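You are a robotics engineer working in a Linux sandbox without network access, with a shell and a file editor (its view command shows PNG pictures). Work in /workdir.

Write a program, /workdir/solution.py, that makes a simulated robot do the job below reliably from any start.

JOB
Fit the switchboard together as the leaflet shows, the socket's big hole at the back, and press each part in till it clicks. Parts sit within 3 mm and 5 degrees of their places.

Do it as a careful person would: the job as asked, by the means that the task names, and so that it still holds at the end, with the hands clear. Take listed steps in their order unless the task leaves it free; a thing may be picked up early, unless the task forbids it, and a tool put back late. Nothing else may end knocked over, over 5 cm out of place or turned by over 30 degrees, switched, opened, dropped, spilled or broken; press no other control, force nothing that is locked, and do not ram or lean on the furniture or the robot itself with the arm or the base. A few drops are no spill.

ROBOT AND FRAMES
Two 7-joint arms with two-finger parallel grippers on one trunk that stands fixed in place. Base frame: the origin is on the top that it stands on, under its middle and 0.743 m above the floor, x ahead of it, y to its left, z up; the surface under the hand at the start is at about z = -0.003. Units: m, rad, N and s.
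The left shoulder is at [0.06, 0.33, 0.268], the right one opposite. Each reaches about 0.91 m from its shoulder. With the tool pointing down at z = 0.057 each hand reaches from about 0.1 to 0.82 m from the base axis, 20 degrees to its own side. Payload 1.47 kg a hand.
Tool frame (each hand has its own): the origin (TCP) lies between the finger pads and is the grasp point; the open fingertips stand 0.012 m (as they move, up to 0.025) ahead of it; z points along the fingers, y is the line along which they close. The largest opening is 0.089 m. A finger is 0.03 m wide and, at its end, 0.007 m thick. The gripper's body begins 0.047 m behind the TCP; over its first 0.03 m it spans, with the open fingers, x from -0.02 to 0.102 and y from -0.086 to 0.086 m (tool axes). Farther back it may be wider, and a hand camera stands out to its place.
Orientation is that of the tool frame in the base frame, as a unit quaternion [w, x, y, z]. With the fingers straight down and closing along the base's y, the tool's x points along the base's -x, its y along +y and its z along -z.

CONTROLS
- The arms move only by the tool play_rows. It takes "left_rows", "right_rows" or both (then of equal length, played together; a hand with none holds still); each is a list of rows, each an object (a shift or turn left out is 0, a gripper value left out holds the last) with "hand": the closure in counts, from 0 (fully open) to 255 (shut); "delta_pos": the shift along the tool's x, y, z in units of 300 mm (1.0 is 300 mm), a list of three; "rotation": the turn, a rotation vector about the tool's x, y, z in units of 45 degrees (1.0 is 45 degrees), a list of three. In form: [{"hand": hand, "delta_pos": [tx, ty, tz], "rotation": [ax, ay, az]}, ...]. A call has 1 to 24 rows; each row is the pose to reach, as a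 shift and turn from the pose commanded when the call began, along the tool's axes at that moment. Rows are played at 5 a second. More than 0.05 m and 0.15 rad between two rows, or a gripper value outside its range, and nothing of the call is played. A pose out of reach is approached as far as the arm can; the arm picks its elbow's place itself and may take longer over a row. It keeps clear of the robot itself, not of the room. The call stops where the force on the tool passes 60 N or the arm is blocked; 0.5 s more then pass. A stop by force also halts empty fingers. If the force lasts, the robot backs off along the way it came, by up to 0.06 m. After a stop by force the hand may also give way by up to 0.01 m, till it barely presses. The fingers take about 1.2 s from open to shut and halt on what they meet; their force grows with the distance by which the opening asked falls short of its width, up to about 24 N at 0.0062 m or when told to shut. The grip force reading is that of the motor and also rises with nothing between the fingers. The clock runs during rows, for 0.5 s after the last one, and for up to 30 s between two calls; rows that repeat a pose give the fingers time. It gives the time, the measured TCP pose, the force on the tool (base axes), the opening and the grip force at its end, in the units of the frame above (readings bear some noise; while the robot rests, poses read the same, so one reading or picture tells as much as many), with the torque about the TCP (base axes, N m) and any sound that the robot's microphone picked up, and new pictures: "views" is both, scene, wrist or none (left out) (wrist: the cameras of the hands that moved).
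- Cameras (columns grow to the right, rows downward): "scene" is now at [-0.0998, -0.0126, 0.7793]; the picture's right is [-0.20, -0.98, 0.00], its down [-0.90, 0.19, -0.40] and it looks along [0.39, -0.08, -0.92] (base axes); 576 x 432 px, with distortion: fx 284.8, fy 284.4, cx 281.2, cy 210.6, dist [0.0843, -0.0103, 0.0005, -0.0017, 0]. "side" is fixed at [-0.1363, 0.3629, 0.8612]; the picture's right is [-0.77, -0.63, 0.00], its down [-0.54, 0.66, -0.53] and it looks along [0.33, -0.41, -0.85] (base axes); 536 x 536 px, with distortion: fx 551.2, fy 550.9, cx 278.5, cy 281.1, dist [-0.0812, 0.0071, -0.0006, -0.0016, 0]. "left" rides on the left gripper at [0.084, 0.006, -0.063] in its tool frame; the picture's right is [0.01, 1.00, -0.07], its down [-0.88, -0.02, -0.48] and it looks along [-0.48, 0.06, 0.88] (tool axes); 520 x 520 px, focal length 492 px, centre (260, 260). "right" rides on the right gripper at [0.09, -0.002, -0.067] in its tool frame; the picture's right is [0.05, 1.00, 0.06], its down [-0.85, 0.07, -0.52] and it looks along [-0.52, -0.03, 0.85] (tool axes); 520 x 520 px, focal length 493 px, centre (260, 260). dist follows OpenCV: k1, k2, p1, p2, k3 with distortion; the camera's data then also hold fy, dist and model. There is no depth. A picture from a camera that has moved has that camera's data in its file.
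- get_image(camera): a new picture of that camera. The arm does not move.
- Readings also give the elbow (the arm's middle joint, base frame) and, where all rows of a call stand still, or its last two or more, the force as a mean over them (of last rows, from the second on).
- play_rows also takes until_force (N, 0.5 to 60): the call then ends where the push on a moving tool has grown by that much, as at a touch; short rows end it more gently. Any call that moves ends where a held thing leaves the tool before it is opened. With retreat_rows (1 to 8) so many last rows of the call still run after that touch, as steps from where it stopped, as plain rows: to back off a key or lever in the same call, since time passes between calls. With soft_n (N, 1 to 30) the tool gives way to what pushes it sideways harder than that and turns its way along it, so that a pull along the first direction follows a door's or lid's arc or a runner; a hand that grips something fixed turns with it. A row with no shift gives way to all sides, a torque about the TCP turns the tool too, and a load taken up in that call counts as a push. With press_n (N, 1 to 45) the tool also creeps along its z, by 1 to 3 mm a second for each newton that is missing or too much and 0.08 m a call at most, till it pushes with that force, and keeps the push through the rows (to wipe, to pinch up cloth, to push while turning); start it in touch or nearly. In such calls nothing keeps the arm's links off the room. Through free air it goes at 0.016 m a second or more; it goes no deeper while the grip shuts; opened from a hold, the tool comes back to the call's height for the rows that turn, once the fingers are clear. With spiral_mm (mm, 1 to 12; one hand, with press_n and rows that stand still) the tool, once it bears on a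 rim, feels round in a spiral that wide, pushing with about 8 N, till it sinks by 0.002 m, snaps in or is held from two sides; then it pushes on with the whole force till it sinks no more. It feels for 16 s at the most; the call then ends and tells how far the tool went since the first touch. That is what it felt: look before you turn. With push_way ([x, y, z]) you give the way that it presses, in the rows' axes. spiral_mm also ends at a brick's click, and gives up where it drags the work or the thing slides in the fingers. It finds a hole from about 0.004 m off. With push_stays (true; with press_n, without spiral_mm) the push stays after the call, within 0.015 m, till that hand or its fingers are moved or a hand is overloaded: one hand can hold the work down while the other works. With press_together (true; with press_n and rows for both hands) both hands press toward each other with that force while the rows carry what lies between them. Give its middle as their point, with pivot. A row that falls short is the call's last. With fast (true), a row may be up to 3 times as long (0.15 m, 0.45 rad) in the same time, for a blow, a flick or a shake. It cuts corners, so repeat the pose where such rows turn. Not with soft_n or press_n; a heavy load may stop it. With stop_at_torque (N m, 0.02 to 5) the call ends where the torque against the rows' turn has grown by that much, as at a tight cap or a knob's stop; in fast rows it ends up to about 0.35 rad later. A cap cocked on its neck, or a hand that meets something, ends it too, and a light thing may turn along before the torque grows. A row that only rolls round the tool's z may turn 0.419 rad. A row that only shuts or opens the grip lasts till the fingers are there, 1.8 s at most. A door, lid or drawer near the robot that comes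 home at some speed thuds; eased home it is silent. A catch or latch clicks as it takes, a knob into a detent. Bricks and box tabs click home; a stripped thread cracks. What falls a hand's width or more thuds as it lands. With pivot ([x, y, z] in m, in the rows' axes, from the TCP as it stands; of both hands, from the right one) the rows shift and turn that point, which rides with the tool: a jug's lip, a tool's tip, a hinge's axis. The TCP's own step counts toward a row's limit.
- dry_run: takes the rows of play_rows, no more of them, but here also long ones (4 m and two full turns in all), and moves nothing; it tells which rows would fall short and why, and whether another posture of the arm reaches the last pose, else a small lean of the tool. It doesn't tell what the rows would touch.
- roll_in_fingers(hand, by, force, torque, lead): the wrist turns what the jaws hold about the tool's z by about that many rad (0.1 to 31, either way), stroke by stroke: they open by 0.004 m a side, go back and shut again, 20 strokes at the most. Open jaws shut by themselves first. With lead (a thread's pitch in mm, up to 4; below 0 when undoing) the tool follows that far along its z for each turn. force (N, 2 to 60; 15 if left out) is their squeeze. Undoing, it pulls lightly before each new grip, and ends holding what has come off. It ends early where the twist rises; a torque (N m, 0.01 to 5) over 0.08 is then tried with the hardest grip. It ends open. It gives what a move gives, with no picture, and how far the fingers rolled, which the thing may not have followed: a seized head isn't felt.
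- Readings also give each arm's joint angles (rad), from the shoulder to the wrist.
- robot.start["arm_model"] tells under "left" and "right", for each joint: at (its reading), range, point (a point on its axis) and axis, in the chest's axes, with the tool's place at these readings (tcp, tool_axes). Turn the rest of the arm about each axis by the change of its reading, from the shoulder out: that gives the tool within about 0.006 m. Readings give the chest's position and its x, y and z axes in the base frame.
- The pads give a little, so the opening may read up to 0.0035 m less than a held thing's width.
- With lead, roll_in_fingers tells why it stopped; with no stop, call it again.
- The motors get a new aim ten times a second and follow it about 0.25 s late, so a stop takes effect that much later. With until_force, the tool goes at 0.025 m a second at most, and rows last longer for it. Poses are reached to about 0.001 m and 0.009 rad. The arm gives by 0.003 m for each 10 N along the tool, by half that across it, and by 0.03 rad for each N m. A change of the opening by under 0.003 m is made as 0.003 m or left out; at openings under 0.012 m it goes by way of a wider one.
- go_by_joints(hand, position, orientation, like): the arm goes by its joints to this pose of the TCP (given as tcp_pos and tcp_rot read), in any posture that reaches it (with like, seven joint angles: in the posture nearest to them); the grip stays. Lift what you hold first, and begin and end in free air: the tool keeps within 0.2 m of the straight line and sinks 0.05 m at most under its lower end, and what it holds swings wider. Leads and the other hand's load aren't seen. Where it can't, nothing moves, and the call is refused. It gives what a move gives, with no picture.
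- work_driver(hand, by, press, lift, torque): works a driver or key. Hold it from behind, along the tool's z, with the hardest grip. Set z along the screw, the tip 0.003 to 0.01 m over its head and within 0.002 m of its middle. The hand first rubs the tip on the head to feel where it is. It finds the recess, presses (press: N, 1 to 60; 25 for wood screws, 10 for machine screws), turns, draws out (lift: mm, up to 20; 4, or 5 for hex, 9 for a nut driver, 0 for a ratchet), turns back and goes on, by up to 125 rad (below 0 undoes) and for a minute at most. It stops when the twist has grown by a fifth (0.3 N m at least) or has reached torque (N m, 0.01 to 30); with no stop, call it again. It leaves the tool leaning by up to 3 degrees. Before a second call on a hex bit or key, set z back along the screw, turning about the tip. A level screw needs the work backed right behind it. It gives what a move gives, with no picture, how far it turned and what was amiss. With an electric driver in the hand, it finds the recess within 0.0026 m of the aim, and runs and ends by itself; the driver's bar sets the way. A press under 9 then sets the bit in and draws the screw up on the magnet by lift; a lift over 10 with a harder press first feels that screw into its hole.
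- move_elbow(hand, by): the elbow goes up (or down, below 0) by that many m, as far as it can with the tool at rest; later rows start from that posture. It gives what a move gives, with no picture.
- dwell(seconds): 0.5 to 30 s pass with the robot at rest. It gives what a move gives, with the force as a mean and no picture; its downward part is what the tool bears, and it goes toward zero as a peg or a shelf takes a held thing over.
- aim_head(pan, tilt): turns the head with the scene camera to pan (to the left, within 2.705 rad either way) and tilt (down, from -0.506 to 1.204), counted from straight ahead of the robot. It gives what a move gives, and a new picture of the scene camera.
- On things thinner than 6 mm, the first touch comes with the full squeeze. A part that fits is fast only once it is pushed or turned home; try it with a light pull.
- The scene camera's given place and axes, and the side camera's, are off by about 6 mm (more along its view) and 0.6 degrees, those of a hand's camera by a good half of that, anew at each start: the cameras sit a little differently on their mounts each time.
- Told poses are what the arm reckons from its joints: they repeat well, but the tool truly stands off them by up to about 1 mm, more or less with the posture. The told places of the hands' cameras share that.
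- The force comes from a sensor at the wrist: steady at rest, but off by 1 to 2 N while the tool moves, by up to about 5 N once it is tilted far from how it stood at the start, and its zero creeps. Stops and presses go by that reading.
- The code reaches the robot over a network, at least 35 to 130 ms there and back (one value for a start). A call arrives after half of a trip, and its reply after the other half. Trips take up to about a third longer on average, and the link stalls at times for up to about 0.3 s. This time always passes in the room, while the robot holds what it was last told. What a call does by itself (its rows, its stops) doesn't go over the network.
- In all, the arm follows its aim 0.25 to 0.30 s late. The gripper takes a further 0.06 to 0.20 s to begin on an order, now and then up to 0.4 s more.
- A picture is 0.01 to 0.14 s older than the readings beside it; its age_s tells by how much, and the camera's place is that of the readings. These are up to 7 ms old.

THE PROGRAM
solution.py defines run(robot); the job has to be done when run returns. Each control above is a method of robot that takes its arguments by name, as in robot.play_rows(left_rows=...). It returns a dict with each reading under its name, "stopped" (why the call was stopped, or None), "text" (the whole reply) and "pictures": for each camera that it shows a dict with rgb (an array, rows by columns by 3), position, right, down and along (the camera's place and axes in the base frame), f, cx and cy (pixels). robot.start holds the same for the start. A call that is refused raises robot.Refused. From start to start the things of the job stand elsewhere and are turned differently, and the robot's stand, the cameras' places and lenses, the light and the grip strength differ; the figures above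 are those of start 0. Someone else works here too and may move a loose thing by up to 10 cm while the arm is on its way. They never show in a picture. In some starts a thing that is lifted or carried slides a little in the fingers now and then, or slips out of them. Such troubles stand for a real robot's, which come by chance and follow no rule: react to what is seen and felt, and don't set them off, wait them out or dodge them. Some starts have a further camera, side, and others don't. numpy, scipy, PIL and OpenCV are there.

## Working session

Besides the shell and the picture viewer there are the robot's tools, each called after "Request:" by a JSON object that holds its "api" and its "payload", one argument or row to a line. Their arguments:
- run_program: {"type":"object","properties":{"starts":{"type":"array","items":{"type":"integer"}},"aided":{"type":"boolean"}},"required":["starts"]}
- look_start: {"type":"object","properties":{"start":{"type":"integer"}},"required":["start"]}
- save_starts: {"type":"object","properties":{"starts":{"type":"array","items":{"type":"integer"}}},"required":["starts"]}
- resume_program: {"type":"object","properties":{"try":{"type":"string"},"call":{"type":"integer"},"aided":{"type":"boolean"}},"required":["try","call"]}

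Start 0 reads:
time: 0.0
left_tcp_pos: [0.3754, 0.1111, 0.3136]
left_tcp_rot: [-0.001, -0.001, 1.0, 0.001]
left_ft_force: [0.0, 0.0, 0.0]
left_torque: [0.0, 0.0, 0.0]
left_finger_gap: 0.0888
left_finger_force: 0.0
left_joint angles: [0.873, -0.332, -0.225, 2.121, -0.075, 1.347, -2.464]
left_elbow: [0.039, 0.373, 0.5621]
right_tcp_pos: [0.4311, -0.1663, 0.277]
right_tcp_rot: [-0.001, 0.002, 1.0, 0.0]
right_ft_force: [0.0, 0.0, 0.0]
right_torque: [0.0, 0.0, 0.0]
right_finger_gap: 0.0888
right_finger_force: 0.1
right_joint angles: [1.157, -0.312, -0.658, 2.147, -0.197, 1.251, -2.552]
right_elbow: [0.0689, -0.3891, 0.56]
chest position: [-0.0, -0.0001, 0.2678]
chest axes: [[1.0, 0.0003, 0.0], [-0.0003, 1.0, 0.0], [0.0, 0.0, 1.0]]
head pan, tilt: [-0.206, 1.157]
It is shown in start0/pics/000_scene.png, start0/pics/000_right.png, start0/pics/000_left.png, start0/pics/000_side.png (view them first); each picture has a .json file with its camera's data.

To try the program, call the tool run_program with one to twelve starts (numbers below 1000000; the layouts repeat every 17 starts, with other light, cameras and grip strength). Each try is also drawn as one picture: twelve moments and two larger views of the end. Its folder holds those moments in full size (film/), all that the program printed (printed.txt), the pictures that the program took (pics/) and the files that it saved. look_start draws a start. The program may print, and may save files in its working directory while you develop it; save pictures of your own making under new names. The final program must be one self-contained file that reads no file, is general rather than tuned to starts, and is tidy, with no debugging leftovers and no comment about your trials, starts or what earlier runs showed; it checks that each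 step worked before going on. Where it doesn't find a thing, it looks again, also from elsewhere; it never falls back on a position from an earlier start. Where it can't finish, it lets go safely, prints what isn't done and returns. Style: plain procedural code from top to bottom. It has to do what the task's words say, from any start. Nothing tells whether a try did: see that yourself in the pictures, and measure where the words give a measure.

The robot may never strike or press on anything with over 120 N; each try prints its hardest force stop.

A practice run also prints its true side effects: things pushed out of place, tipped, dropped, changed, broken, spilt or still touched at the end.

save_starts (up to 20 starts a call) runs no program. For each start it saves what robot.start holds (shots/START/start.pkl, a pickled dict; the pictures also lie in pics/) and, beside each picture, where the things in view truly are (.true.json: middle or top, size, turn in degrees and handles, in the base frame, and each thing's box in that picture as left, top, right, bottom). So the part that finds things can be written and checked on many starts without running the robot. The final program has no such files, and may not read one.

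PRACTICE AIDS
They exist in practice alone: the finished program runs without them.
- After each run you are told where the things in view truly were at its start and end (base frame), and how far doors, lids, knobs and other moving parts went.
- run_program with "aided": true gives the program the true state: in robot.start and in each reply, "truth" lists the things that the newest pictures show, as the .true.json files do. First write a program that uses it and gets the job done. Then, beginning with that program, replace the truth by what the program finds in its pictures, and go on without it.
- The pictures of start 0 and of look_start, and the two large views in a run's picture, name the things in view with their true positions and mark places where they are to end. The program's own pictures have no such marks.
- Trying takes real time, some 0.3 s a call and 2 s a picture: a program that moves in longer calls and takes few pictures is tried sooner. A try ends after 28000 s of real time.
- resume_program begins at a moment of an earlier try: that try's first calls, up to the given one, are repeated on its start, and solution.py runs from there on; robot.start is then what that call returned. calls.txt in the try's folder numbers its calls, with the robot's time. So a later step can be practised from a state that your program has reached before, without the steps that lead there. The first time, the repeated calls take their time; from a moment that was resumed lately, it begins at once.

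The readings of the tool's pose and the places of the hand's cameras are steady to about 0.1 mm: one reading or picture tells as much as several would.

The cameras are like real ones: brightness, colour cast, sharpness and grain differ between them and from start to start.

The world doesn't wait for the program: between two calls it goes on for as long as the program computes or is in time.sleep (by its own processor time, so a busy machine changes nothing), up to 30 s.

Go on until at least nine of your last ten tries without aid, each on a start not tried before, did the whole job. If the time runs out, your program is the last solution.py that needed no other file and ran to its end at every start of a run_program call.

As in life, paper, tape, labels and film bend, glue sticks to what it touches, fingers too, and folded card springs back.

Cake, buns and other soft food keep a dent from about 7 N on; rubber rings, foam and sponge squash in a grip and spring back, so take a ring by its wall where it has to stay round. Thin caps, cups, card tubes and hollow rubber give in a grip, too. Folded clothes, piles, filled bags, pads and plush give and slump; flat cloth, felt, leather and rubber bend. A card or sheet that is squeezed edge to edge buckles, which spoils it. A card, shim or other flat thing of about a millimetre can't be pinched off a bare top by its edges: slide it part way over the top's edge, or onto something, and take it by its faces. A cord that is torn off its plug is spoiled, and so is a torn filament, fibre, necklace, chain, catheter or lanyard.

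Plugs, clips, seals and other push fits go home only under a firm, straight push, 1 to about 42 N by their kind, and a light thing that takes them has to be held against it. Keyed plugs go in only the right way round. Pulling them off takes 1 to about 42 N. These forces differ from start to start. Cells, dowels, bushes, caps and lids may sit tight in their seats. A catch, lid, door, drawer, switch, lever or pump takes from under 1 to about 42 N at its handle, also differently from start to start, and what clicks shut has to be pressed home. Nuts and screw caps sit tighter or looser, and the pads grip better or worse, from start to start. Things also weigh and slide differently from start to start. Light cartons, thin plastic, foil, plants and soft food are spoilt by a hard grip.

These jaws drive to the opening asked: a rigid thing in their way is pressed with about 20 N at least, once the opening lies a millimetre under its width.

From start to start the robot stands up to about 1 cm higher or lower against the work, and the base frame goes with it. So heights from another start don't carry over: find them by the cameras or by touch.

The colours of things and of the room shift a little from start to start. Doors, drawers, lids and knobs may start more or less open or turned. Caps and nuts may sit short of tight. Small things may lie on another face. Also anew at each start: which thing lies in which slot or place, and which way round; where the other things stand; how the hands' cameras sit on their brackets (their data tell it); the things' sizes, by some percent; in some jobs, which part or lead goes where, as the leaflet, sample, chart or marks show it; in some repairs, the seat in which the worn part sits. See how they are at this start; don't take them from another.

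```bash
cd /workdir; ls -laR . | head -50; cat start0/pics/*.json; nproc; python3 -c "import cv2,scipy,numpy;print(cv2.__version__,scipy.__version__,numpy.__version__)"; pip list 2>/dev/null
```

```text
.:
total 16
drwxr-xr-x  4 agent agent 4096 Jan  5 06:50 .
drwxr-xr-x 22 root  root  4096 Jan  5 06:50 ..
drwxr-xr-x  2 agent agent 4096 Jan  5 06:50 pics
drwxr-xr-x  3 agent agent 4096 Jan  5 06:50 start0

./pics:
total 8
drwxr-xr-x 2 agent agent 4096 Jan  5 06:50 .
drwxr-xr-x 4 agent agent 4096 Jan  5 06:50 ..

./start0:
total 12
drwxr-xr-x 3 agent agent 4096 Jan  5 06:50 .
drwxr-xr-x 4 agent agent 4096 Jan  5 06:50 ..
drwxr-xr-x 2 agent agent 4096 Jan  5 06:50 pics

./start0/pics:
total 1468
drwxr-xr-x 2 agent agent   4096 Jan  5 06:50 .
drwxr-xr-x 3 agent agent   4096 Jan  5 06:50 ..
-rw-r--r-- 1 agent agent    199 Jan  1  1970 000_left.json
-rw-r--r-- 1 agent agent 325063 Jan  1  1970 000_left.png
-rw-r--r-- 1 agent agent    200 Jan  1  1970 000_right.json
-rw-r--r-- 1 agent agent 341595 Jan  1  1970 000_right.png
-rw-r--r-- 1 agent agent    279 Jan  1  1970 000_scene.json
-rw-r--r-- 1 agent agent 375856 Jan  1  1970 000_scene.png
-rw-r--r-- 1 agent agent    279 Jan  1  1970 000_side.json
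-rw-r--r-- 1 agent agent 426164 Jan  1  1970 000_side.png
{"position": [0.2919, 0.1178, 0.3781], "right": [-0.0102, 0.9975, 0.0689], "down": [0.8799, -0.0238, 0.4747], "along": [0.4752, 0.0655, -0.8775], "f": 492.1, "cx": 260.0, "cy": 260.0, "age_s": 0.103}{"position": [0.3414, -0.167, 0.3428], "right": [-0.0437, 0.9972, -0.0605], "down": [0.8545, 0.0688, 0.5149], "along": [0.5177, -0.0292, -0.8551], "f": 493.3, "cx": 260.0, "cy": 260.0, "age_s": 0.107}{"position": [-0.0998, -0.0126, 0.7793], "right": [-0.2048, -0.9788, 0.0], "down": [-0.896, 0.1874, -0.4027], "along": [0.3941, -0.0825, -0.9154], "f": 284.8, "cx": 281.2, "cy": 210.6, "fy": 284.4, "dist": [0.0843, -0.0103, 0.0005, -0.0017, 0], "model": "radial", "age_s": 0.108}{"position": [-0.1363, 0.3629, 0.8612], "right": [-0.7744, -0.6326, 0.0], "down": [-0.5382, 0.6589, -0.5255], "along": [0.3325, -0.407, -0.8508], "f": 551.2, "cx": 278.5, "cy": 281.1, "fy": 550.9, "dist": [-0.0812, 0.0071, -0.0006, -0.0016, 0], "model": "radial", "age_s": 0.112}2
4.12.0 1.16.1 2.3.5
```

View /workdir/start0/pics/000_scene.png

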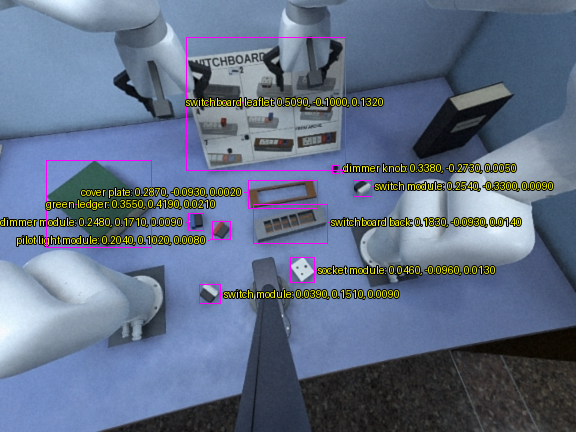

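View /workdir/start0/pics/000_right.png

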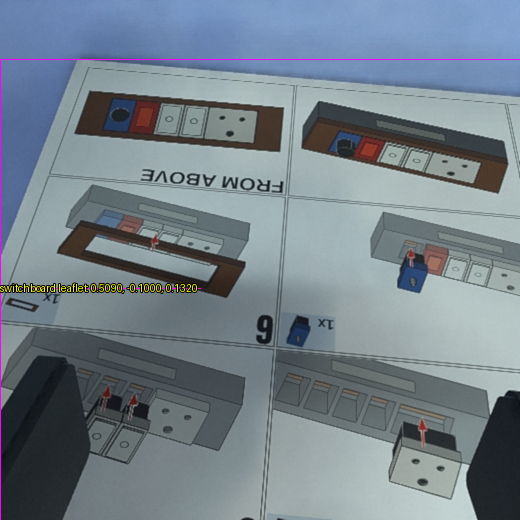

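View /workdir/start0/pics/000_left.png

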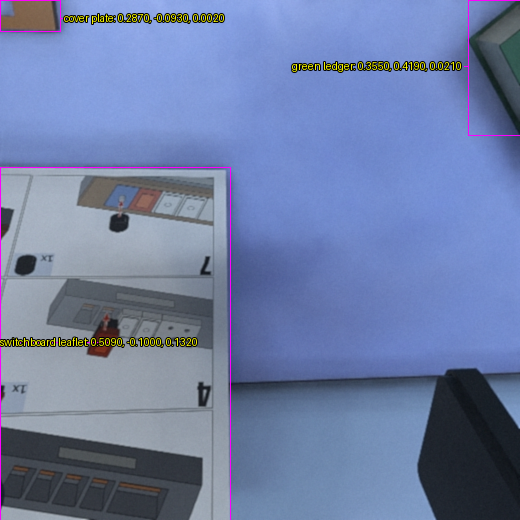

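View /workdir/start0/pics/000_side.png

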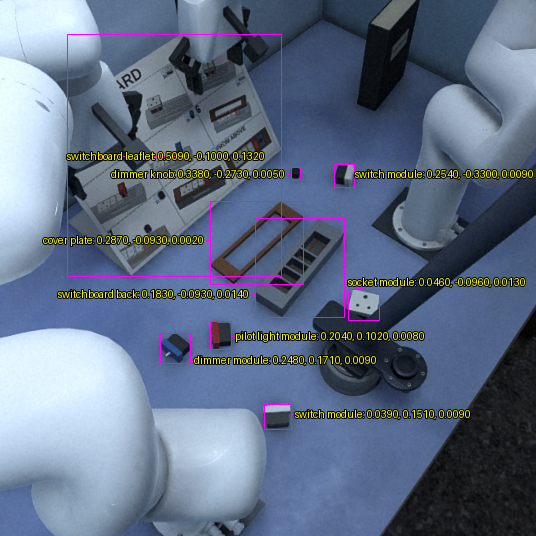

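Request:
{"api": "save_starts", "payload": {
  "starts": [0,1,2,3,4,5,6,7,8,9,10,11,12,13,14,15,16,17,18,19]
}}

```text
shots/0: start.pkl, pics/000_scene.true.json, pics/000_right.true.json, pics/000_left.true.json, pics/000_side.true.json
shots/1: start.pkl, pics/000_scene.true.json, pics/000_right.true.json, pics/000_left.true.json, pics/000_side.true.json
shots/2: start.pkl, pics/000_scene.true.json, pics/000_right.true.json, pics/000_left.true.json, pics/000_side.true.json
shots/3: start.pkl, pics/000_scene.true.json, pics/000_right.true.json, pics/000_left.true.json, pics/000_side.true.json
shots/4: start.pkl, pics/000_scene.true.json, pics/000_right.true.json, pics/000_left.true.json, pics/000_side.true.json
shots/5: start.pkl, pics/000_scene.true.json, pics/000_right.true.json, pics/000_left.true.json, pics/000_side.true.json
shots/6: start.pkl, pics/000_scene.true.json, pics/000_right.true.json, pics/000_left.true.json, pics/000_side.true.json
shots/7: start.pkl, pics/000_scene.true.json, pics/000_right.true.json, pics/000_left.true.json, pics/000_side.true.json
shots/8: start.pkl, pics/000_scene.true.json, pics/000_right.true.json, pics/000_left.true.json, pics/000_side.true.json
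shots/9: start.pkl, pics/000_scene.true.json, pics/000_right.true.json, pics/000_left.true.json, pics/000_side.true.json
shots/10: start.pkl, pics/000_scene.true.json, pics/000_right.true.json, pics/000_left.true.json, pics/000_side.true.json
shots/11: start.pkl, pics/000_scene.true.json, pics/000_right.true.json, pics/000_left.true.json, pics/000_side.true.json
shots/12: start.pkl, pics/000_scene.true.json, pics/000_right.true.json, pics/000_left.true.json, pics/000_side.true.json
shots/13: start.pkl, pics/000_scene.true.json, pics/000_right.true.json, pics/000_left.true.json, pics/000_side.true.json
shots/14: start.pkl, pics/000_scene.true.json, pics/000_right.true.json, pics/000_left.true.json, pics/000_side.true.json
shots/15: start.pkl, pics/000_scene.true.json, pics/000_right.true.json, pics/000_left.true.json, pics/000_side.true.json
shots/16: start.pkl, pics/000_scene.true.json, pics/000_right.true.json, pics/000_left.true.json, pics/000_side.true.json
shots/17: start.pkl, pics/000_scene.true.json, pics/000_right.true.json, pics/000_left.true.json, pics/000_side.true.json
shots/18: start.pkl, pics/000_scene.true.json, pics/000_right.true.json, pics/000_left.true.json, pics/000_side.true.json
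shots/19: start.pkl, pics/000_scene.true.json, pics/000_right.true.json, pics/000_left.true.json, pics/000_side.true.json
```

```bash
cd /workdir; ls shots/0 shots/0/pics; cat shots/0/pics/000_scene.true.json; echo; python3 -c "
import pickle
d=pickle.load(open('shots/0/start.pkl','rb'))
for k,v in d.items():
    if k=='pictures':
        for c,p in v.items(): print(c,{a:(b if a!='rgb' else b.shape) for a,b in p.items()})
    else: print(k,repr(v))
"; python3 --version; free -g; lscpu | head -20
```

```text
shots/0:
pics
start.pkl

shots/0/pics:
000_left.json
000_left.png
000_left.true.json
000_right.json
000_right.png
000_right.true.json
000_scene.json
000_scene.png
000_scene.true.json
000_side.json
000_side.png
000_side.true.json
{"time_s": 0.0, "things": [{"name": "switchboard back", "centre": [0.183, -0.093, 0.014], "size": [0.2, 0.059, 0.034], "yaw": 93.0, "tilt": 0, "foot_top_z": [-0.003, 0.031], "box": [253, 204, 327, 243]}, {"name": "socket module", "centre": [0.046, -0.096, 0.013], "size": [0.049, 0.042, 0.032], "yaw": -156.0, "tilt": 0, "foot_top_z": [-0.003, 0.029], "box": [290, 257, 314, 282]}, {"name": "switch module", "centre": [0.039, 0.151, 0.009], "size": [0.024, 0.042, 0.034], "yaw": 133.0, "tilt": 83, "foot_top_z": [-0.006, 0.023], "box": [199, 284, 220, 303]}, {"name": "switch module", "centre": [0.254, -0.33, 0.009], "size": [0.024, 0.042, 0.034], "yaw": 23.0, "tilt": 83, "foot_top_z": [-0.006, 0.023], "box": [353, 180, 371, 196]}, {"name": "pilot light module", "centre": [0.204, 0.102, 0.008], "size": [0.024, 0.042, 0.033], "yaw": -133.0, "tilt": 83, "foot_top_z": [-0.006, 0.023], "box": [212, 221, 230, 239]}, {"name": "dimmer module", "centre": [0.248, 0.171, 0.009], "size": [0.024, 0.042, 0.04], "yaw": -90.0, "tilt": 83, "foot_top_z": [-0.006, 0.024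], "box": [188, 213, 203, 230]}, {"name": "cover plate", "centre": [0.287, -0.093, 0.002], "size": [0.2, 0.059, 0.009], "yaw": -92.0, "tilt": 0, "foot_top_z": [-0.003, 0.007], "box": [248, 180, 317, 208]}, {"name": "dimmer knob", "centre": [0.338, -0.273, 0.005], "size": [0.019, 0.019, 0.016], "yaw": -95.0, "tilt": 0, "foot_top_z": [-0.003, 0.013], "box": [332, 165, 339, 173]}, {"name": "switchboard leaflet", "centre": [0.509, -0.1, 0.132], "size": [0.426, 0.195, 0.269], "yaw": -92.0, "tilt": 0, "foot_top_z": [-0.003, 0.266], "box": [186, 37, 345, 170]}, {"name": "green ledger", "centre": [0.355, 0.419, 0.021], "size": [0.153, 0.209, 0.048], "yaw": -50.0, "tilt": 180, "foot_top_z": [-0.003, 0.045], "box": [46, 160, 151, 247]}]}
stopped None
text 'time: 0.0\nleft_tcp_pos: [0.3754, 0.1111, 0.3136]\nleft_tcp_rot: [-0.001, -0.001, 1.0, 0.001]\nleft_ft_force: [0.0, 0.0, 0.0]\nleft_torque: [0.0, 0.0, 0.0]\nleft_finger_gap: 0.0888\nleft_finger_force: 0.0\nleft_joint angles: [0.873, -0.332, -0.225, 2.121, -0.075, 1.347, -2.464]\nleft_elbow: [0.039, 0.373, 0.5621]\nright_tcp_pos: [0.4311, -0.1663, 0.277]\nright_tcp_rot: [-0.001, 0.002, 1.0, 0.0]\nright_ft_force: [0.0, 0.0, 0.0]\nright_torque: [0.0, 0.0, 0.0]\nright_finger_gap: 0.0888\nright_finger_force: 0.1\nright_joint angles: [1.157, -0.312, -0.658, 2.147, -0.197, 1.251, -2.552]\nright_elbow: [0.0689, -0.3891, 0.56]\nchest position: [-0.0, -0.0001, 0.2678]\nchest axes: [[1.0, 0.0003, 0.0], [-0.0003, 1.0, 0.0], [0.0, 0.0, 1.0]]\nhead pan, tilt: [-0.206, 1.157]'
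time 0.0
left_tcp_pos [0.3754, 0.1111, 0.3136]
left_tcp_rot [-0.001, -0.001, 1.0, 0.001]
left_ft_force [0.0, 0.0, 0.0]
left_torque [0.0, 0.0, 0.0]
left_finger_gap 0.0888
left_finger_force 0.0
left_joint angles [0.873, -0.332, -0.225, 2.121, -0.075, 1.347, -2.464]
left_elbow [0.039, 0.373, 0.5621]
right_tcp_pos [0.4311, -0.1663, 0.277]
right_tcp_rot [-0.001, 0.002, 1.0, 0.0]
right_ft_force [0.0, 0.0, 0.0]
right_torque [0.0, 0.0, 0.0]
right_finger_gap 0.0888
right_finger_force 0.1
right_joint angles [1.157, -0.312, -0.658, 2.147, -0.197, 1.251, -2.552]
right_elbow [0.0689, -0.3891, 0.56]
chest position [-0.0, -0.0001, 0.2678]
chest axes [[1.0, 0.0003, 0.0], [-0.0003, 1.0, 0.0], [0.0, 0.0, 1.0]]
head pan, tilt [-0.206, 1.157]
scene {'position': array([-0.0998, -0.0126,  0.7793]), 'right': array([-0.2048, -0.9788,  0.    ]), 'down': array([-0.896 ,  0.1874, -0.4027]), 'along': array([ 0.3941, -0.0825, -0.9154]), 'f': 284.8, 'cx': 281.2, 'cy': 210.6, 'fy': 284.4, 'dist': array([ 0.0843, -0.0103,  0.0005, -0.0017,  0.    ]), 'model': 'radial', 'age_s': 0.108, 'rgb': (432, 576, 3)}
right {'position': array([ 0.3414, -0.167 ,  0.3428]), 'right': array([-0.0437,  0.9972, -0.0605]), 'down': array([0.8545, 0.0688, 0.5149]), 'along': array([ 0.5177, -0.0292, -0.8551]), 'f': 493.3, 'cx': 260.0, 'cy': 260.0, 'age_s': 0.107, 'rgb': (520, 520, 3)}
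left {'position': array([0.2919, 0.1178, 0.3781]), 'right': array([-0.0102,  0.9975,  0.0689]), 'down': array([ 0.8799, -0.0238,  0.4747]), 'along': array([ 0.4752,  0.0655, -0.8775]), 'f': 492.1, 'cx': 260.0, 'cy': 260.0, 'age_s': 0.103, 'rgb': (520, 520, 3)}
side {'position': array([-0.1363,  0.3629,  0.8612]), 'right': array([-0.7744, -0.6326,  0.    ]), 'down': array([-0.5382,  0.6589, -0.5255]), 'along': array([ 0.3325, -0.407 , -0.8508]), 'f': 551.2, 'cx': 278.5, 'cy': 281.1, 'fy': 550.9, 'dist': array([-0.0812,  0.0071, -0.0006, -0.0016,  0.    ]), 'model': 'radial', 'age_s': 0.112, 'rgb': (536, 536, 3)}
arm_model {'left': {'at': [0.87197, -0.33126, -0.22515, 2.1197, -0.0747, 1.34722, -2.46493], 'range': [[-3.05433, 3.05433], [-2.02458, 2.05949], [-3.05433, 3.05433], [-0.05236, 3.15905], [-3.05433, 3.05433], [-1.65806, 3.10669], [-3.05433, 3.05433]], 'point': [[0.06, 0.33, 0.0], [0.06, 0.33, 0.0], [-0.0013, 0.4029, 0.2771], [0.0388, 0.3734, 0.2938], [0.3164, 0.1584, 0.2927], [0.3164, 0.1584, 0.2927], [0.3757, 0.111, 0.1956]], 'axis': [[0.0, 0.0, -1.0], [0.7656, 0.6433, 0.0], [0.2092, -0.249, -0.9456], [0.6105, 0.7887, -0.0726], [-0.7608, 0.6094, 0.223], [0.6252, 0.7805, 0.0001], [0.001, -0.001, 1.0]], 'slides': [False, False, False, False, False, False, False], 'tcp': [0.3755, 0.1112, 0.0458], 'tool_axes': [[-1.0, -0.0013, 0.001], [-0.0013, 1.0, 0.001], [-0.001, 0.001, -1.0]]}, 'right': {'at': [1.15646, -0.31172, -0.65729, 2.14728, -0.19757, 1.25192, -2.55202], 'range': [[-3.05433, 3.05433], [-2.02458, 2.05949], [-3.05433, 3.05433], [-0.05236, 3.15905], [-3.05433, 3.05433], [-1.65806, 3.10669], [-3.05433, 3.05433]], 'point': [[0.06, -0.33, 0.0], [0.06, -0.33, 0.0], [0.0238, -0.4123, 0.2789], [0.0691, -0.389, 0.2917], [0.3683, -0.2086, 0.2558], [0.3683, -0.2086, 0.2558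], [0.4314, -0.1666, 0.1587]], 'axis': [[0.0, 0.0, 1.0], [-0.9154, 0.4025, 0.0], [-0.1235, -0.2808, 0.9518], [-0.4906, 0.851, 0.1874], [0.7905, 0.5252, -0.3152], [-0.553, 0.8332, 0.0011], [-0.0021, 0.0, -1.0]], 'slides': [False, False, False, False, False, False, False], 'tcp': [0.4311, -0.1666, 0.0089], 'tool_axes': [[-1.0, 0.0035, 0.0021], [0.0035, 1.0, 0.0], [-0.0021, 0.0, -1.0]]}}
Python 3.13.15
               total        used        free      shared  buff/cache   available
Mem:               3           0           3           0           0           3
Swap:              0           0           0bash: lscpu: command not found
```

```bash
cd /workdir; python3 -c "
import json,pickle
for s in range(20):
    d=pickle.load(open(f'shots/{s}/start.pkl','rb'))
    print('==',s,d['left_tcp_pos'],d['right_tcp_pos'],d['head pan, tilt'],[k for k in d['pictures']], d['pictures']['scene']['position'],[ (p['rgb'].shape[:2],p['f']) for p in d['pictures'].values()])
    seen={}
    for c in d['pictures']:
        for t in json.load(open(f'shots/{s}/pics/000_{c}.true.json'))['things']:
            seen.setdefault((t['name'],tuple(t['centre'])),(t,[]))[1].append(c[:2])
    for t,c in seen.values(): print('  ',t['name'][:16].ljust(16),t['centre'],t['size'],t['yaw'],t['tilt'],t['foot_top_z'][0],'' if 'sc' in c else 'NOSCENE')
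"
```

```text
== 0 [0.3754, 0.1111, 0.3136] [0.4311, -0.1663, 0.277] [-0.206, 1.157] ['scene', 'right', 'left', 'side'] [-0.0998 -0.0126  0.7793] [((432, 576), 284.8), ((520, 520), 493.3), ((520, 520), 492.1), ((536, 536), 551.2)]
   switchboard back [0.183, -0.093, 0.014] [0.2, 0.059, 0.034] 93.0 0 -0.003 
   socket module    [0.046, -0.096, 0.013] [0.049, 0.042, 0.032] -156.0 0 -0.003 
   switch module    [0.039, 0.151, 0.009] [0.024, 0.042, 0.034] 133.0 83 -0.006 
   switch module    [0.254, -0.33, 0.009] [0.024, 0.042, 0.034] 23.0 83 -0.006 
   pilot light modu [0.204, 0.102, 0.008] [0.024, 0.042, 0.033] -133.0 83 -0.006 
   dimmer module    [0.248, 0.171, 0.009] [0.024, 0.042, 0.04] -90.0 83 -0.006 
   cover plate      [0.287, -0.093, 0.002] [0.2, 0.059, 0.009] -92.0 0 -0.003 
   dimmer knob      [0.338, -0.273, 0.005] [0.019, 0.019, 0.016] -95.0 0 -0.003 
   switchboard leaf [0.509, -0.1, 0.132] [0.426, 0.195, 0.269] -92.0 0 -0.003 
   green ledger     [0.355, 0.419, 0.021] [0.153, 0.209, 0.048] -50.0 180 -0.003 
== 1 [0.4613, 0.0316, 0.3167] [0.4089, -0.434, 0.2821] [-0.407, 1.045] ['scene', 'right', 'left', 'side'] [-0.0951 -0.028   0.7849] [((432, 576), 291.7), ((520, 520), 444.3), ((520, 520), 487.8), ((536, 536), 579.9)]
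   switchboard back [0.305, -0.21, 0.011] [0.193, 0.057, 0.033] -73.0 0 -0.005 
   socket module    [0.19, -0.418, 0.01] [0.047, 0.041, 0.03] -153.0 0 -0.005 
   switch module    [0.371, -0.057, 0.006] [0.023, 0.041, 0.033] 77.0 83 -0.008 
   switch module    [0.433, -0.401, 0.006] [0.023, 0.041, 0.033] 68.0 83 -0.008 
   pilot light modu [0.429, 0.047, 0.006] [0.023, 0.041, 0.032] 171.0 83 -0.008 
   dimmer module    [0.262, 0.019, 0.006] [0.023, 0.041, 0.039] -91.0 83 -0.008 
   cover plate      [0.414, -0.265, -0.001] [0.193, 0.057, 0.009] -94.0 0 -0.005 
   dimmer knob      [0.262, -0.379, 0.002] [0.018, 0.018, 0.015] -112.0 0 -0.005 
   switchboard leaf [0.591, -0.105, 0.128] [0.422, 0.193, 0.267] -94.0 0 -0.005 
   black ledger     [0.32, -0.701, 0.021] [0.147, 0.237, 0.053] -134.0 0 -0.005 
   green ledger     [0.396, 0.323, 0.021] [0.147, 0.237, 0.053] -56.0 180 -0.005 
== 2 [0.4621, 0.0246, 0.3044] [0.351, -0.3015, 0.3244] [-0.316, 1.063] ['scene', 'right', 'left', 'side'] [-0.0949 -0.0213  0.7854] [((432, 576), 284.6), ((520, 520), 473.5), ((520, 520), 407.3), ((536, 536), 580.6)]
   switchboard back [0.247, -0.265, 0.01] [0.189, 0.056, 0.032] 104.0 0 -0.006 
   socket module    [0.231, 0.006, 0.009] [0.046, 0.04, 0.03] 26.0 0 -0.006 
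   switch module    [0.215, -0.068, 0.005] [0.023, 0.04, 0.032] 47.0 83 -0.009 
   switch module    [0.44, -0.38, 0.005] [0.023, 0.04, 0.032] 50.0 83 -0.009 
   pilot light modu [0.26, 0.133, 0.005] [0.023, 0.04, 0.031] -129.0 83 -0.009 
   dimmer module    [0.407, 0.056, 0.005] [0.023, 0.04, 0.038] 76.0 83 -0.009 
   cover plate      [0.339, -0.095, -0.001] [0.189, 0.056, 0.009] -103.0 0 -0.006 
   dimmer knob      [0.448, -0.219, 0.001] [0.018, 0.018, 0.015] 136.0 0 -0.006 
   switchboard leaf [0.563, 0.003, 0.125] [0.416, 0.191, 0.263] -90.0 0 -0.006 
   black ledger     [0.449, -0.565, 0.064] [0.139, 0.213, 0.05] -39.0 90 -0.006 
== 3 [0.4047, 0.3211, 0.302] [0.3872, -0.0601, 0.3149] [-0.127, 1.031] ['scene', 'right', 'left', 'side'] [-0.0899 -0.009   0.7876] [((432, 576), 242.0), ((520, 520), 511.8), ((520, 520), 434.3), ((536, 536), 684.5)]
   switchboard back [0.132, 0.152, 0.012] [0.192, 0.056, 0.032] -90.0 0 -0.005 
   socket module    [0.24, -0.023, 0.011] [0.047, 0.04, 0.03] -172.0 0 -0.005 
   switch module    [0.126, -0.097, 0.006] [0.023, 0.04, 0.032] -107.0 83 -0.007 
   switch module    [0.248, -0.291, 0.006] [0.023, 0.04, 0.032] -120.0 83 -0.007 
   pilot light modu [0.214, 0.139, 0.006] [0.023, 0.04, 0.032] -147.0 83 -0.007 
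   dimmer module    [0.203, -0.161, 0.007] [0.023, 0.04, 0.039] 2.0 83 -0.007 
   cover plate      [0.355, -0.03, 0.0] [0.192, 0.056, 0.009] -85.0 0 -0.005 
   dimmer knob      [0.05, -0.227, 0.003] [0.018, 0.018, 0.015] -94.0 0 -0.005 
   switchboard leaf [0.514, -0.034, 0.139] [0.453, 0.208, 0.286] -91.0 0 -0.005 
   green ledger     [0.355, 0.417, 0.021] [0.152, 0.214, 0.051] -96.0 0 -0.005 
== 4 [0.4626, -0.0162, 0.2926] [0.4011, -0.499, 0.2631] [-0.501, 1.126] ['scene', 'right', 'left', 'side'] [-0.104  -0.0307  0.7812] [((432, 576), 264.6), ((520, 520), 485.5), ((520, 520), 510.4), ((536, 536), 558.9)]
   switchboard back [0.355, -0.195, 0.01] [0.198, 0.058, 0.033] -94.0 0 -0.007 
   socket module    [0.263, -0.394, 0.009] [0.048, 0.042, 0.031] 9.0 0 -0.007 
   switch module    [0.244, -0.257, 0.004] [0.024, 0.042, 0.033] 119.0 83 -0.01 
   switch module    [0.176, -0.193, 0.004] [0.024, 0.042, 0.033] 52.0 83 -0.01 
   pilot light modu [0.174, -0.008, 0.004] [0.024, 0.042, 0.033] -42.0 83 -0.01 
   dimmer module    [0.339, -0.022, 0.005] [0.024, 0.042, 0.04] 97.0 83 -0.01 
   cover plate      [0.506, -0.11, -0.002] [0.198, 0.058, 0.009] 93.0 0 -0.007 
   dimmer knob      [0.262, -0.298, 0.001] [0.019, 0.019, 0.016] -29.0 0 -0.007 
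   black ledger     [0.449, -0.767, 0.017] [0.155, 0.231, 0.048] -103.0 0 -0.007 
   switchboard leaf [0.666, -0.31, 0.121] [0.405, 0.186, 0.256] -93.0 0 -0.007 
   green ledger     [0.438, 0.319, 0.017] [0.155, 0.231, 0.048] -78.0 0 -0.007 
== 5 [0.4555, 0.0814, 0.2675] [0.3738, -0.2741, 0.3101] [-0.026, 1.143] ['scene', 'right', 'left', 'side'] [-0.0975 -0.0017  0.7801] [((432, 576), 274.1), ((520, 520), 494.0), ((520, 520), 443.9), ((536, 536), 535.5)]
   switchboard back [0.286, -0.099, 0.007] [0.184, 0.054, 0.031] -156.0 0 -0.008 
   socket module    [0.218, 0.153, 0.006] [0.045, 0.039, 0.029] -157.0 0 -0.008 
   switch module    [0.099, 0.165, 0.002] [0.022, 0.039, 0.031] -77.0 83 -0.011 
   switch module    [0.418, -0.025, 0.002] [0.022, 0.039, 0.031] 73.0 83 -0.011 
   pilot light modu [0.437, -0.096, 0.002] [0.022, 0.039, 0.031] -95.0 83 -0.011 
   dimmer module    [0.253, 0.065, 0.003] [0.022, 0.039, 0.037] -99.0 83 -0.011 
   cover plate      [0.295, -0.253, -0.004] [0.184, 0.054, 0.009] 10.0 0 -0.008 
   dimmer knob      [0.299, -0.326, -0.001] [0.017, 0.017, 0.015] -151.0 0 -0.008 
   switchboard leaf [0.57, 0.032, 0.121] [0.41, 0.188, 0.259] -87.0 0 -0.008 
   black ledger     [0.389, -0.432, 0.017] [0.151, 0.23, 0.05] -72.0 0 -0.008 
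== 6 [0.4596, 0.054, 0.2591] [0.3407, -0.313, 0.3469] [-0.314, 1.091] ['scene', 'right', 'left', 'side'] [-0.0969 -0.0205  0.7835] [((432, 576), 216.2), ((520, 520), 418.5), ((520, 520), 448.4), ((536, 536), 497.9)]
   switchboard back [0.24, -0.142, 0.008] [0.194, 0.057, 0.033] -82.0 0 -0.009 
   socket module    [0.187, -0.372, 0.007] [0.047, 0.041, 0.031] 27.0 0 -0.009 
   switch module    [0.408, 0.096, 0.002] [0.023, 0.041, 0.033] -85.0 83 -0.011 
   switch module    [0.416, -0.327, 0.002] [0.023, 0.041, 0.033] 135.0 83 -0.011 
   pilot light modu [0.119, -0.161, 0.002] [0.023, 0.041, 0.032] 161.0 83 -0.011 
   dimmer module    [0.209, 0.025, 0.003] [0.023, 0.041, 0.039] 70.0 83 -0.011 
   cover plate      [0.326, -0.054, -0.004] [0.194, 0.057, 0.009] -85.0 0 -0.009 
   dimmer knob      [0.208, -0.279, -0.001] [0.018, 0.018, 0.015] -1.0 0 -0.009 
   switchboard leaf [0.574, -0.065, 0.118] [0.402, 0.184, 0.254] -80.0 0 -0.009 
== 7 [0.4388, 0.3704, 0.253] [0.3844, -0.0765, 0.302] [0.195, 1.19] ['scene', 'right', 'left', 'side'] [-0.1024  0.0114  0.7773] [((432, 576), 217.7), ((520, 520), 411.4), ((520, 520), 465.0), ((536, 536), 597.7)]
   switchboard back [0.216, 0.03, 0.014] [0.2, 0.059, 0.034] -80.0 0 -0.003 
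   socket module    [0.26, -0.148, 0.013] [0.049, 0.042, 0.032] -141.0 0 -0.003 
   switch module    [0.089, -0.003, 0.009] [0.024, 0.042, 0.034] -125.0 83 -0.005 
   switch module    [0.226, -0.229, 0.009] [0.024, 0.042, 0.034] 104.0 83 -0.005 
   pilot light modu [0.093, 0.239, 0.009] [0.024, 0.042, 0.033] 120.0 83 -0.005 
   dimmer module    [0.241, 0.281, 0.009] [0.024, 0.042, 0.041] -105.0 83 -0.005 
   cover plate      [0.36, -0.055, 0.002] [0.2, 0.059, 0.009] -88.0 0 -0.003 
   dimmer knob      [0.373, -0.283, 0.005] [0.019, 0.019, 0.016] 144.0 0 -0.003 
   green ledger     [0.342, 0.473, 0.023] [0.146, 0.206, 0.05] -129.0 0 -0.003 
   switchboard leaf [0.519, 0.02, 0.123] [0.399, 0.183, 0.252] -93.0 0 -0.003 
== 8 [0.3912, 0.2472, 0.3367] [0.5278, -0.0962, 0.2671] [0.173, 1.22] ['scene', 'right', 'left', 'side'] [-0.1045  0.0096  0.7755] [((432, 576), 232.0), ((520, 520), 414.5), ((520, 520), 455.2), ((536, 536), 555.8)]
   switchboard back [0.15, -0.031, 0.008] [0.196, 0.058, 0.033] -105.0 0 -0.009 
   socket module    [0.031, -0.094, 0.007] [0.048, 0.041, 0.031] 30.0 0 -0.009 
   switch module    [0.237, 0.111, 0.003] [0.024, 0.041, 0.033] -93.0 83 -0.011 
   switch module    [0.116, -0.218, 0.003] [0.024, 0.041, 0.033] -8.0 83 -0.011 
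   pilot light modu [0.321, 0.204, 0.003] [0.024, 0.041, 0.032] -94.0 83 -0.011 
   dimmer module    [0.15, 0.21, 0.003] [0.024, 0.041, 0.04] -6.0 83 -0.011 
   cover plate      [0.329, -0.102, -0.004] [0.196, 0.058, 0.009] -87.0 0 -0.009 
   dimmer knob      [0.185, -0.258, -0.001] [0.019, 0.019, 0.015] 148.0 0 -0.009 
   switchboard leaf [0.496, -0.073, 0.121] [0.411, 0.188, 0.259] -89.0 0 -0.009 
   green ledger     [0.342, 0.465, 0.065] [0.148, 0.211, 0.046] 104.0 90 -0.009 
== 9 [0.4627, -0.0204, 0.2975] [0.1873, -0.71, 0.3072] [-0.489, 1.045] ['scene', 'right', 'left', 'side'] [-0.0984 -0.0327  0.7866] [((432, 576), 229.4), ((520, 520), 449.9), ((520, 520), 455.2), ((536, 536), 712.3)]
   switchboard back [0.401, -0.335, 0.01] [0.204, 0.06, 0.034] 98.0 0 -0.007 
   socket module    [0.141, -0.444, 0.009] [0.05, 0.043, 0.032] 144.0 0 -0.007 
   switch module    [0.277, -0.377, 0.005] [0.025, 0.043, 0.034] 19.0 83 -0.01 
   switch module    [0.423, -0.615, 0.005] [0.025, 0.043, 0.034] -166.0 83 -0.01 
   pilot light modu [0.15, -0.129, 0.005] [0.025, 0.043, 0.034] 33.0 83 -0.01 
   dimmer module    [0.4, -0.122, 0.005] [0.025, 0.043, 0.041] 49.0 83 -0.01 
   cover plate      [0.498, -0.297, -0.002] [0.204, 0.06, 0.01] -91.0 0 -0.007 
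   dimmer knob      [0.379, -0.528, 0.001] [0.019, 0.019, 0.016] 89.0 0 -0.007 
   green ledger     [0.484, 0.211, 0.102] [0.162, 0.218, 0.052] -133.0 90 -0.007 
   switchboard leaf [0.663, -0.211, 0.126] [0.421, 0.193, 0.266] -95.0 0 -0.007 
   black ledger     [0.577, -0.775, 0.102] [0.162, 0.218, 0.052] -106.0 90 -0.007 
== 10 [0.565, 0.0281, 0.2453] [0.4249, -0.4806, 0.2443] [-0.342, 1.115] ['scene', 'right', 'left', 'side'] [-0.0992 -0.0218  0.7819] [((432, 576), 287.5), ((520, 520), 432.1), ((520, 520), 487.3), ((536, 536), 479.6)]
   switchboard back [0.305, -0.083, 0.006] [0.187, 0.055, 0.031] -146.0 0 -0.009 
   socket module    [0.176, -0.287, 0.005] [0.046, 0.039, 0.029] -88.0 0 -0.009 
   switch module    [0.116, 0.06, 0.001] [0.022, 0.039, 0.031] 89.0 83 -0.012 
   switch module    [0.34, -0.258, 0.001] [0.022, 0.039, 0.031] -91.0 83 -0.012 
   pilot light modu [0.11, -0.07, 0.001] [0.022, 0.039, 0.031] 22.0 83 -0.012 
   dimmer module    [0.35, 0.09, 0.002] [0.022, 0.039, 0.038] -29.0 83 -0.012 
   cover plate      [0.434, -0.381, -0.005] [0.187, 0.055, 0.009] -82.0 0 -0.009 
   dimmer knob      [0.152, -0.089, -0.002] [0.018, 0.018, 0.015] 14.0 0 -0.009 
   switchboard leaf [0.589, -0.007, 0.121] [0.412, 0.189, 0.261] -87.0 0 -0.009 
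   black ledger     [0.472, -0.625, 0.061] [0.141, 0.212, 0.049] 6.0 90 -0.009 
== 11 [0.383, 0.0839, 0.3048] [0.4067, -0.2212, 0.2895] [-0.126, 1.086] ['scene', 'right', 'left', 'side'] [-0.0937 -0.0083  0.7838] [((432, 576), 294.5), ((520, 520), 445.4), ((520, 520), 512.1), ((536, 536), 596.4)]
   switchboard back [0.233, -0.19, 0.014] [0.197, 0.058, 0.033] -75.0 0 -0.003 
   socket module    [0.216, -0.361, 0.013] [0.048, 0.041, 0.031] 124.0 0 -0.003 
   switch module    [0.376, 0.202, 0.009] [0.024, 0.041, 0.033] -158.0 83 -0.005 
   switch module    [0.351, -0.181, 0.009] [0.024, 0.041, 0.033] -12.0 83 -0.005 
   pilot light modu [0.227, 0.016, 0.009] [0.024, 0.041, 0.033] 142.0 83 -0.005 
   dimmer module    [0.442, 0.176, 0.009] [0.024, 0.041, 0.04] 61.0 83 -0.005 
   cover plate      [0.377, -0.004, 0.002] [0.197, 0.058, 0.009] 88.0 0 -0.003 
   dimmer knob      [0.275, -0.325, 0.005] [0.019, 0.019, 0.016] 134.0 0 -0.003 
   switchboard leaf [0.549, -0.196, 0.133] [0.429, 0.197, 0.271] -101.0 0 -0.003 
   green ledger     [0.435, 0.421, 0.021] [0.159, 0.236, 0.048] -41.0 180 -0.003 
== 12 [0.5299, 0.4002, 0.2708] [0.4419, -0.1381, 0.2758] [0.209, 1.044] ['scene', 'right', 'left', 'side'] [-0.0917  0.0145  0.7868] [((432, 576), 214.0), ((520, 520), 427.6), ((520, 520), 417.4), ((536, 536), 698.3)]
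   switchboard back [0.191, -0.018, 0.011] [0.191, 0.056, 0.032] -95.0 0 -0.005 
   socket module    [0.328, -0.213, 0.01] [0.047, 0.04, 0.03] 144.0 0 -0.005 
   switch module    [0.22, 0.145, 0.006] [0.023, 0.04, 0.032] 55.0 83 -0.007 
   switch module    [0.194, -0.176, 0.006] [0.023, 0.04, 0.032] 118.0 83 -0.007 
   pilot light modu [0.323, 0.154, 0.006] [0.023, 0.04, 0.032] 6.0 83 -0.007 
   dimmer module    [0.083, 0.188, 0.007] [0.023, 0.04, 0.039] 127.0 83 -0.007 
   cover plate      [0.334, -0.009, 0.0] [0.191, 0.056, 0.009] 82.0 0 -0.005 
   dimmer knob      [0.131, 0.056, 0.003] [0.018, 0.018, 0.015] -90.0 0 -0.005 
   switchboard leaf [0.512, -0.034, 0.123] [0.405, 0.186, 0.256] -96.0 0 -0.005 
   green ledger     [0.413, 0.465, 0.066] [0.141, 0.235, 0.046] -112.0 90 -0.005 
   black ledger     [0.283, -0.458, 0.018] [0.141, 0.235, 0.046] -53.0 0 -0.005 
== 13 [0.1864, 0.7099, 0.352] [0.3887, 0.0468, 0.3316] [0.665, 0.963] ['scene', 'right', 'left', 'side'] [-0.1008  0.0465  0.7925] [((432, 576), 261.1), ((520, 520), 404.6), ((520, 520), 486.7), ((536, 536), 525.3)]
   switchboard back [0.337, 0.533, 0.013] [0.176, 0.052, 0.03] 58.0 0 -0.002 
   socket module    [0.475, 0.481, 0.012] [0.043, 0.037, 0.028] 126.0 0 -0.002 
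   switch module    [0.207, 0.283, 0.008] [0.021, 0.037, 0.03] -32.0 83 -0.004 
   switch module    [0.495, 0.616, 0.008] [0.021, 0.037, 0.03] 76.0 83 -0.004 
   pilot light modu [0.473, 0.385, 0.008] [0.021, 0.037, 0.029] 153.0 83 -0.004 
   dimmer module    [0.375, 0.405, 0.009] [0.021, 0.037, 0.036] 111.0 83 -0.004 
   cover plate      [0.26, 0.574, 0.002] [0.176, 0.052, 0.008] 50.0 0 -0.002 
   dimmer knob      [0.507, 0.775, 0.005] [0.017, 0.017, 0.014] 126.0 0 -0.002 
   switchboard leaf [0.136, 0.682, 0.128] [0.412, 0.189, 0.26] 55.0 0 -0.002 
== 14 [0.4381, 0.1491, 0.2619] [0.4319, -0.2315, 0.3337] [0.052, 1.175] ['scene', 'right', 'left', 'side'] [-0.1     0.0031  0.7783] [((432, 576), 308.6), ((520, 520), 464.8), ((520, 520), 411.4), ((536, 536), 719.5)]
   switchboard back [0.162, -0.071, 0.012] [0.176, 0.052, 0.03] -79.0 0 -0.003 
   socket module    [0.273, -0.283, 0.011] [0.043, 0.037, 0.028] -115.0 0 -0.003 
   switch module    [0.308, -0.1, 0.007] [0.021, 0.037, 0.03] 140.0 83 -0.005 
   switch module    [0.281, -0.166, 0.007] [0.021, 0.037, 0.03] -78.0 83 -0.005 
   pilot light modu [0.187, 0.086, 0.007] [0.021, 0.037, 0.029] -9.0 83 -0.005 
   dimmer module    [0.237, 0.286, 0.008] [0.021, 0.037, 0.036] 134.0 83 -0.005 
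   cover plate      [0.326, 0.04, 0.001] [0.176, 0.052, 0.008] -90.0 0 -0.003 
   dimmer knob      [0.174, -0.202, 0.004] [0.017, 0.017, 0.014] -95.0 0 -0.003 
   switchboard leaf [0.508, 0.023, 0.137] [0.444, 0.204, 0.281] -90.0 0 -0.003 
   black ledger     [0.379, -0.473, 0.075] [0.156, 0.233, 0.05] 70.0 90 -0.003 
== 15 [0.4597, 0.183, 0.2839] [0.4011, -0.2319, 0.2839] [-0.176, 1.141] ['scene', 'right', 'left', 'side'] [-0.0983 -0.011   0.7802] [((432, 576), 293.1), ((520, 520), 467.4), ((520, 520), 419.5), ((536, 536), 551.3)]
   switchboard back [0.294, -0.071, 0.011] [0.183, 0.054, 0.031] -24.0 0 -0.005 
   socket module    [0.276, -0.216, 0.01] [0.045, 0.039, 0.029] 111.0 0 -0.005 
   switch module    [0.253, 0.112, 0.006] [0.022, 0.039, 0.031] 5.0 83 -0.007 
   switch module    [0.459, -0.276, 0.006] [0.022, 0.039, 0.031] -174.0 83 -0.007 
   pilot light modu [0.344, 0.062, 0.006] [0.022, 0.039, 0.03] -102.0 83 -0.007 
   dimmer module    [0.468, 0.103, 0.006] [0.022, 0.039, 0.037] 38.0 83 -0.007 
   cover plate      [0.468, -0.089, 0.0] [0.183, 0.054, 0.009] -113.0 0 -0.005 
   dimmer knob      [0.364, -0.321, 0.002] [0.017, 0.017, 0.014] 19.0 0 -0.005 
   green ledger     [0.432, 0.409, 0.02] [0.142, 0.213, 0.05] -79.0 0 -0.005 
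   switchboard leaf [0.65, -0.084, 0.127] [0.419, 0.192, 0.264] -84.0 0 -0.005 
   black ledger     [0.467, -0.596, 0.102] [0.142, 0.213, 0.05] -32.0 90 -0.005 
== 16 [0.4474, 0.4496, 0.2896] [0.3876, 0.0596, 0.3018] [0.115, 1.208] ['scene', 'right', 'left', 'side'] [-0.103   0.0067  0.7762] [((432, 576), 262.0), ((520, 520), 453.1), ((520, 520), 461.7), ((536, 536), 683.1)]
   switchboard back [0.19, 0.095, 0.006] [0.184, 0.054, 0.031] -93.0 0 -0.009 
   socket module    [0.069, 0.079, 0.005] [0.045, 0.039, 0.029] 114.0 0 -0.009 
   switch module    [0.082, -0.076, 0.001] [0.022, 0.039, 0.031] -135.0 83 -0.012 
   switch module    [0.157, -0.149, 0.001] [0.022, 0.039, 0.031] 111.0 83 -0.012 
   pilot light modu [0.242, 0.325, 0.001] [0.022, 0.039, 0.031] 152.0 83 -0.012 
   dimmer module    [0.166, 0.253, 0.002] [0.022, 0.039, 0.037] 178.0 83 -0.012 
   cover plate      [0.281, 0.045, -0.005] [0.184, 0.054, 0.009] -87.0 0 -0.009 
   dimmer knob      [0.344, -0.104, -0.002] [0.017, 0.017, 0.015] -151.0 0 -0.009 
   switchboard leaf [0.525, 0.091, 0.114] [0.389, 0.179, 0.246] -88.0 0 -0.009 
   green ledger     [0.369, 0.595, 0.015] [0.14, 0.232, 0.049] -128.0 0 -0.009 
== 17 [0.4277, 0.1776, 0.2901] [0.4388, -0.149, 0.2881] [-0.003, 1.124] ['scene', 'right', 'left', 'side'] [-9.610e-02 -2.000e-04  7.813e-01] [((432, 576), 294.1), ((520, 520), 467.1), ((520, 520), 456.6), ((536, 536), 719.5)]
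   switchboard back [0.183, -0.093, 0.014] [0.2, 0.059, 0.034] 93.0 0 -0.003 
   socket module    [0.046, -0.096, 0.013] [0.049, 0.042, 0.032] -156.0 0 -0.003 
   switch module    [0.039, 0.151, 0.009] [0.024, 0.042, 0.034] 133.0 83 -0.006 
   switch module    [0.254, -0.33, 0.009] [0.024, 0.042, 0.034] 23.0 83 -0.006 
   pilot light modu [0.204, 0.102, 0.008] [0.024, 0.042, 0.033] -133.0 83 -0.006 
   dimmer module    [0.248, 0.171, 0.009] [0.024, 0.042, 0.04] -90.0 83 -0.006 
   cover plate      [0.287, -0.093, 0.002] [0.2, 0.059, 0.009] -92.0 0 -0.003 
   dimmer knob      [0.338, -0.273, 0.005] [0.019, 0.019, 0.016] -95.0 0 -0.003 
   switchboard leaf [0.509, -0.1, 0.132] [0.426, 0.195, 0.269] -92.0 0 -0.003 
   green ledger     [0.355, 0.419, 0.021] [0.153, 0.209, 0.048] -50.0 180 -0.003 
== 18 [0.4631, 0.004, 0.3428] [0.4097, -0.4533, 0.3414] [-0.283, 1.042] ['scene', 'right', 'left', 'side'] [-0.0928 -0.0196  0.7869] [((432, 576), 277.5), ((520, 520), 439.4), ((520, 520), 412.1), ((536, 536), 564.1)]
   switchboard back [0.305, -0.21, 0.011] [0.193, 0.057, 0.033] -73.0 0 -0.005 
   socket module    [0.19, -0.418, 0.01] [0.047, 0.041, 0.03] -153.0 0 -0.005 
   switch module    [0.371, -0.057, 0.006] [0.023, 0.041, 0.033] 77.0 83 -0.008 
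   switch module    [0.433, -0.401, 0.006] [0.023, 0.041, 0.033] 68.0 83 -0.008 
   pilot light modu [0.429, 0.047, 0.006] [0.023, 0.041, 0.032] 171.0 83 -0.008 
   dimmer module    [0.262, 0.019, 0.006] [0.023, 0.041, 0.039] -91.0 83 -0.008 
   cover plate      [0.414, -0.265, -0.001] [0.193, 0.057, 0.009] -94.0 0 -0.005 
   dimmer knob      [0.262, -0.379, 0.002] [0.018, 0.018, 0.015] -112.0 0 -0.005 
   switchboard leaf [0.591, -0.105, 0.128] [0.422, 0.193, 0.267] -94.0 0 -0.005 
   black ledger     [0.32, -0.701, 0.021] [0.147, 0.237, 0.053] -134.0 0 -0.005 
== 19 [0.5081, -0.0258, 0.2836] [0.4083, -0.4933, 0.2581] [-0.316, 1.068] ['scene', 'right', 'left', 'side'] [-0.0953 -0.0211  0.785 ] [((432, 576), 239.4), ((520, 520), 415.5), ((520, 520), 422.0), ((536, 536), 528.0)]
   switchboard back [0.247, -0.265, 0.01] [0.189, 0.056, 0.032] 104.0 0 -0.006 
   socket module    [0.231, 0.006, 0.009] [0.046, 0.04, 0.03] 26.0 0 -0.006 
   switch module    [0.215, -0.068, 0.005] [0.023, 0.04, 0.032] 47.0 83 -0.009 
   switch module    [0.44, -0.38, 0.005] [0.023, 0.04, 0.032] 50.0 83 -0.009 
   pilot light modu [0.26, 0.132, 0.005] [0.023, 0.04, 0.031] -129.0 83 -0.009 
   dimmer module    [0.407, 0.056, 0.005] [0.023, 0.04, 0.038] 76.0 83 -0.009 
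   cover plate      [0.339, -0.095, -0.001] [0.189, 0.056, 0.009] -103.0 0 -0.006 
   dimmer knob      [0.447, -0.219, 0.001] [0.018, 0.018, 0.015] 136.0 0 -0.006 
   black ledger     [0.449, -0.565, 0.064] [0.139, 0.213, 0.05] -39.0 90 -0.006 
   switchboard leaf [0.563, 0.003, 0.125] [0.416, 0.191, 0.263] -90.0 0 -0.006 
```

```bash
cd /workdir; mkdir -p v; python3 -c "
import cv2,numpy as np
for k in range(3):
    ims=[cv2.imread(f'shots/{s}/pics/000_scene.png') for s in range(6*k+1,6*k+7)]
    cv2.imwrite(f'v/sc{k}.png',np.vstack([np.hstack(ims[:3]),np.hstack(ims[3:])]))
"
```

```text
(no output)
```

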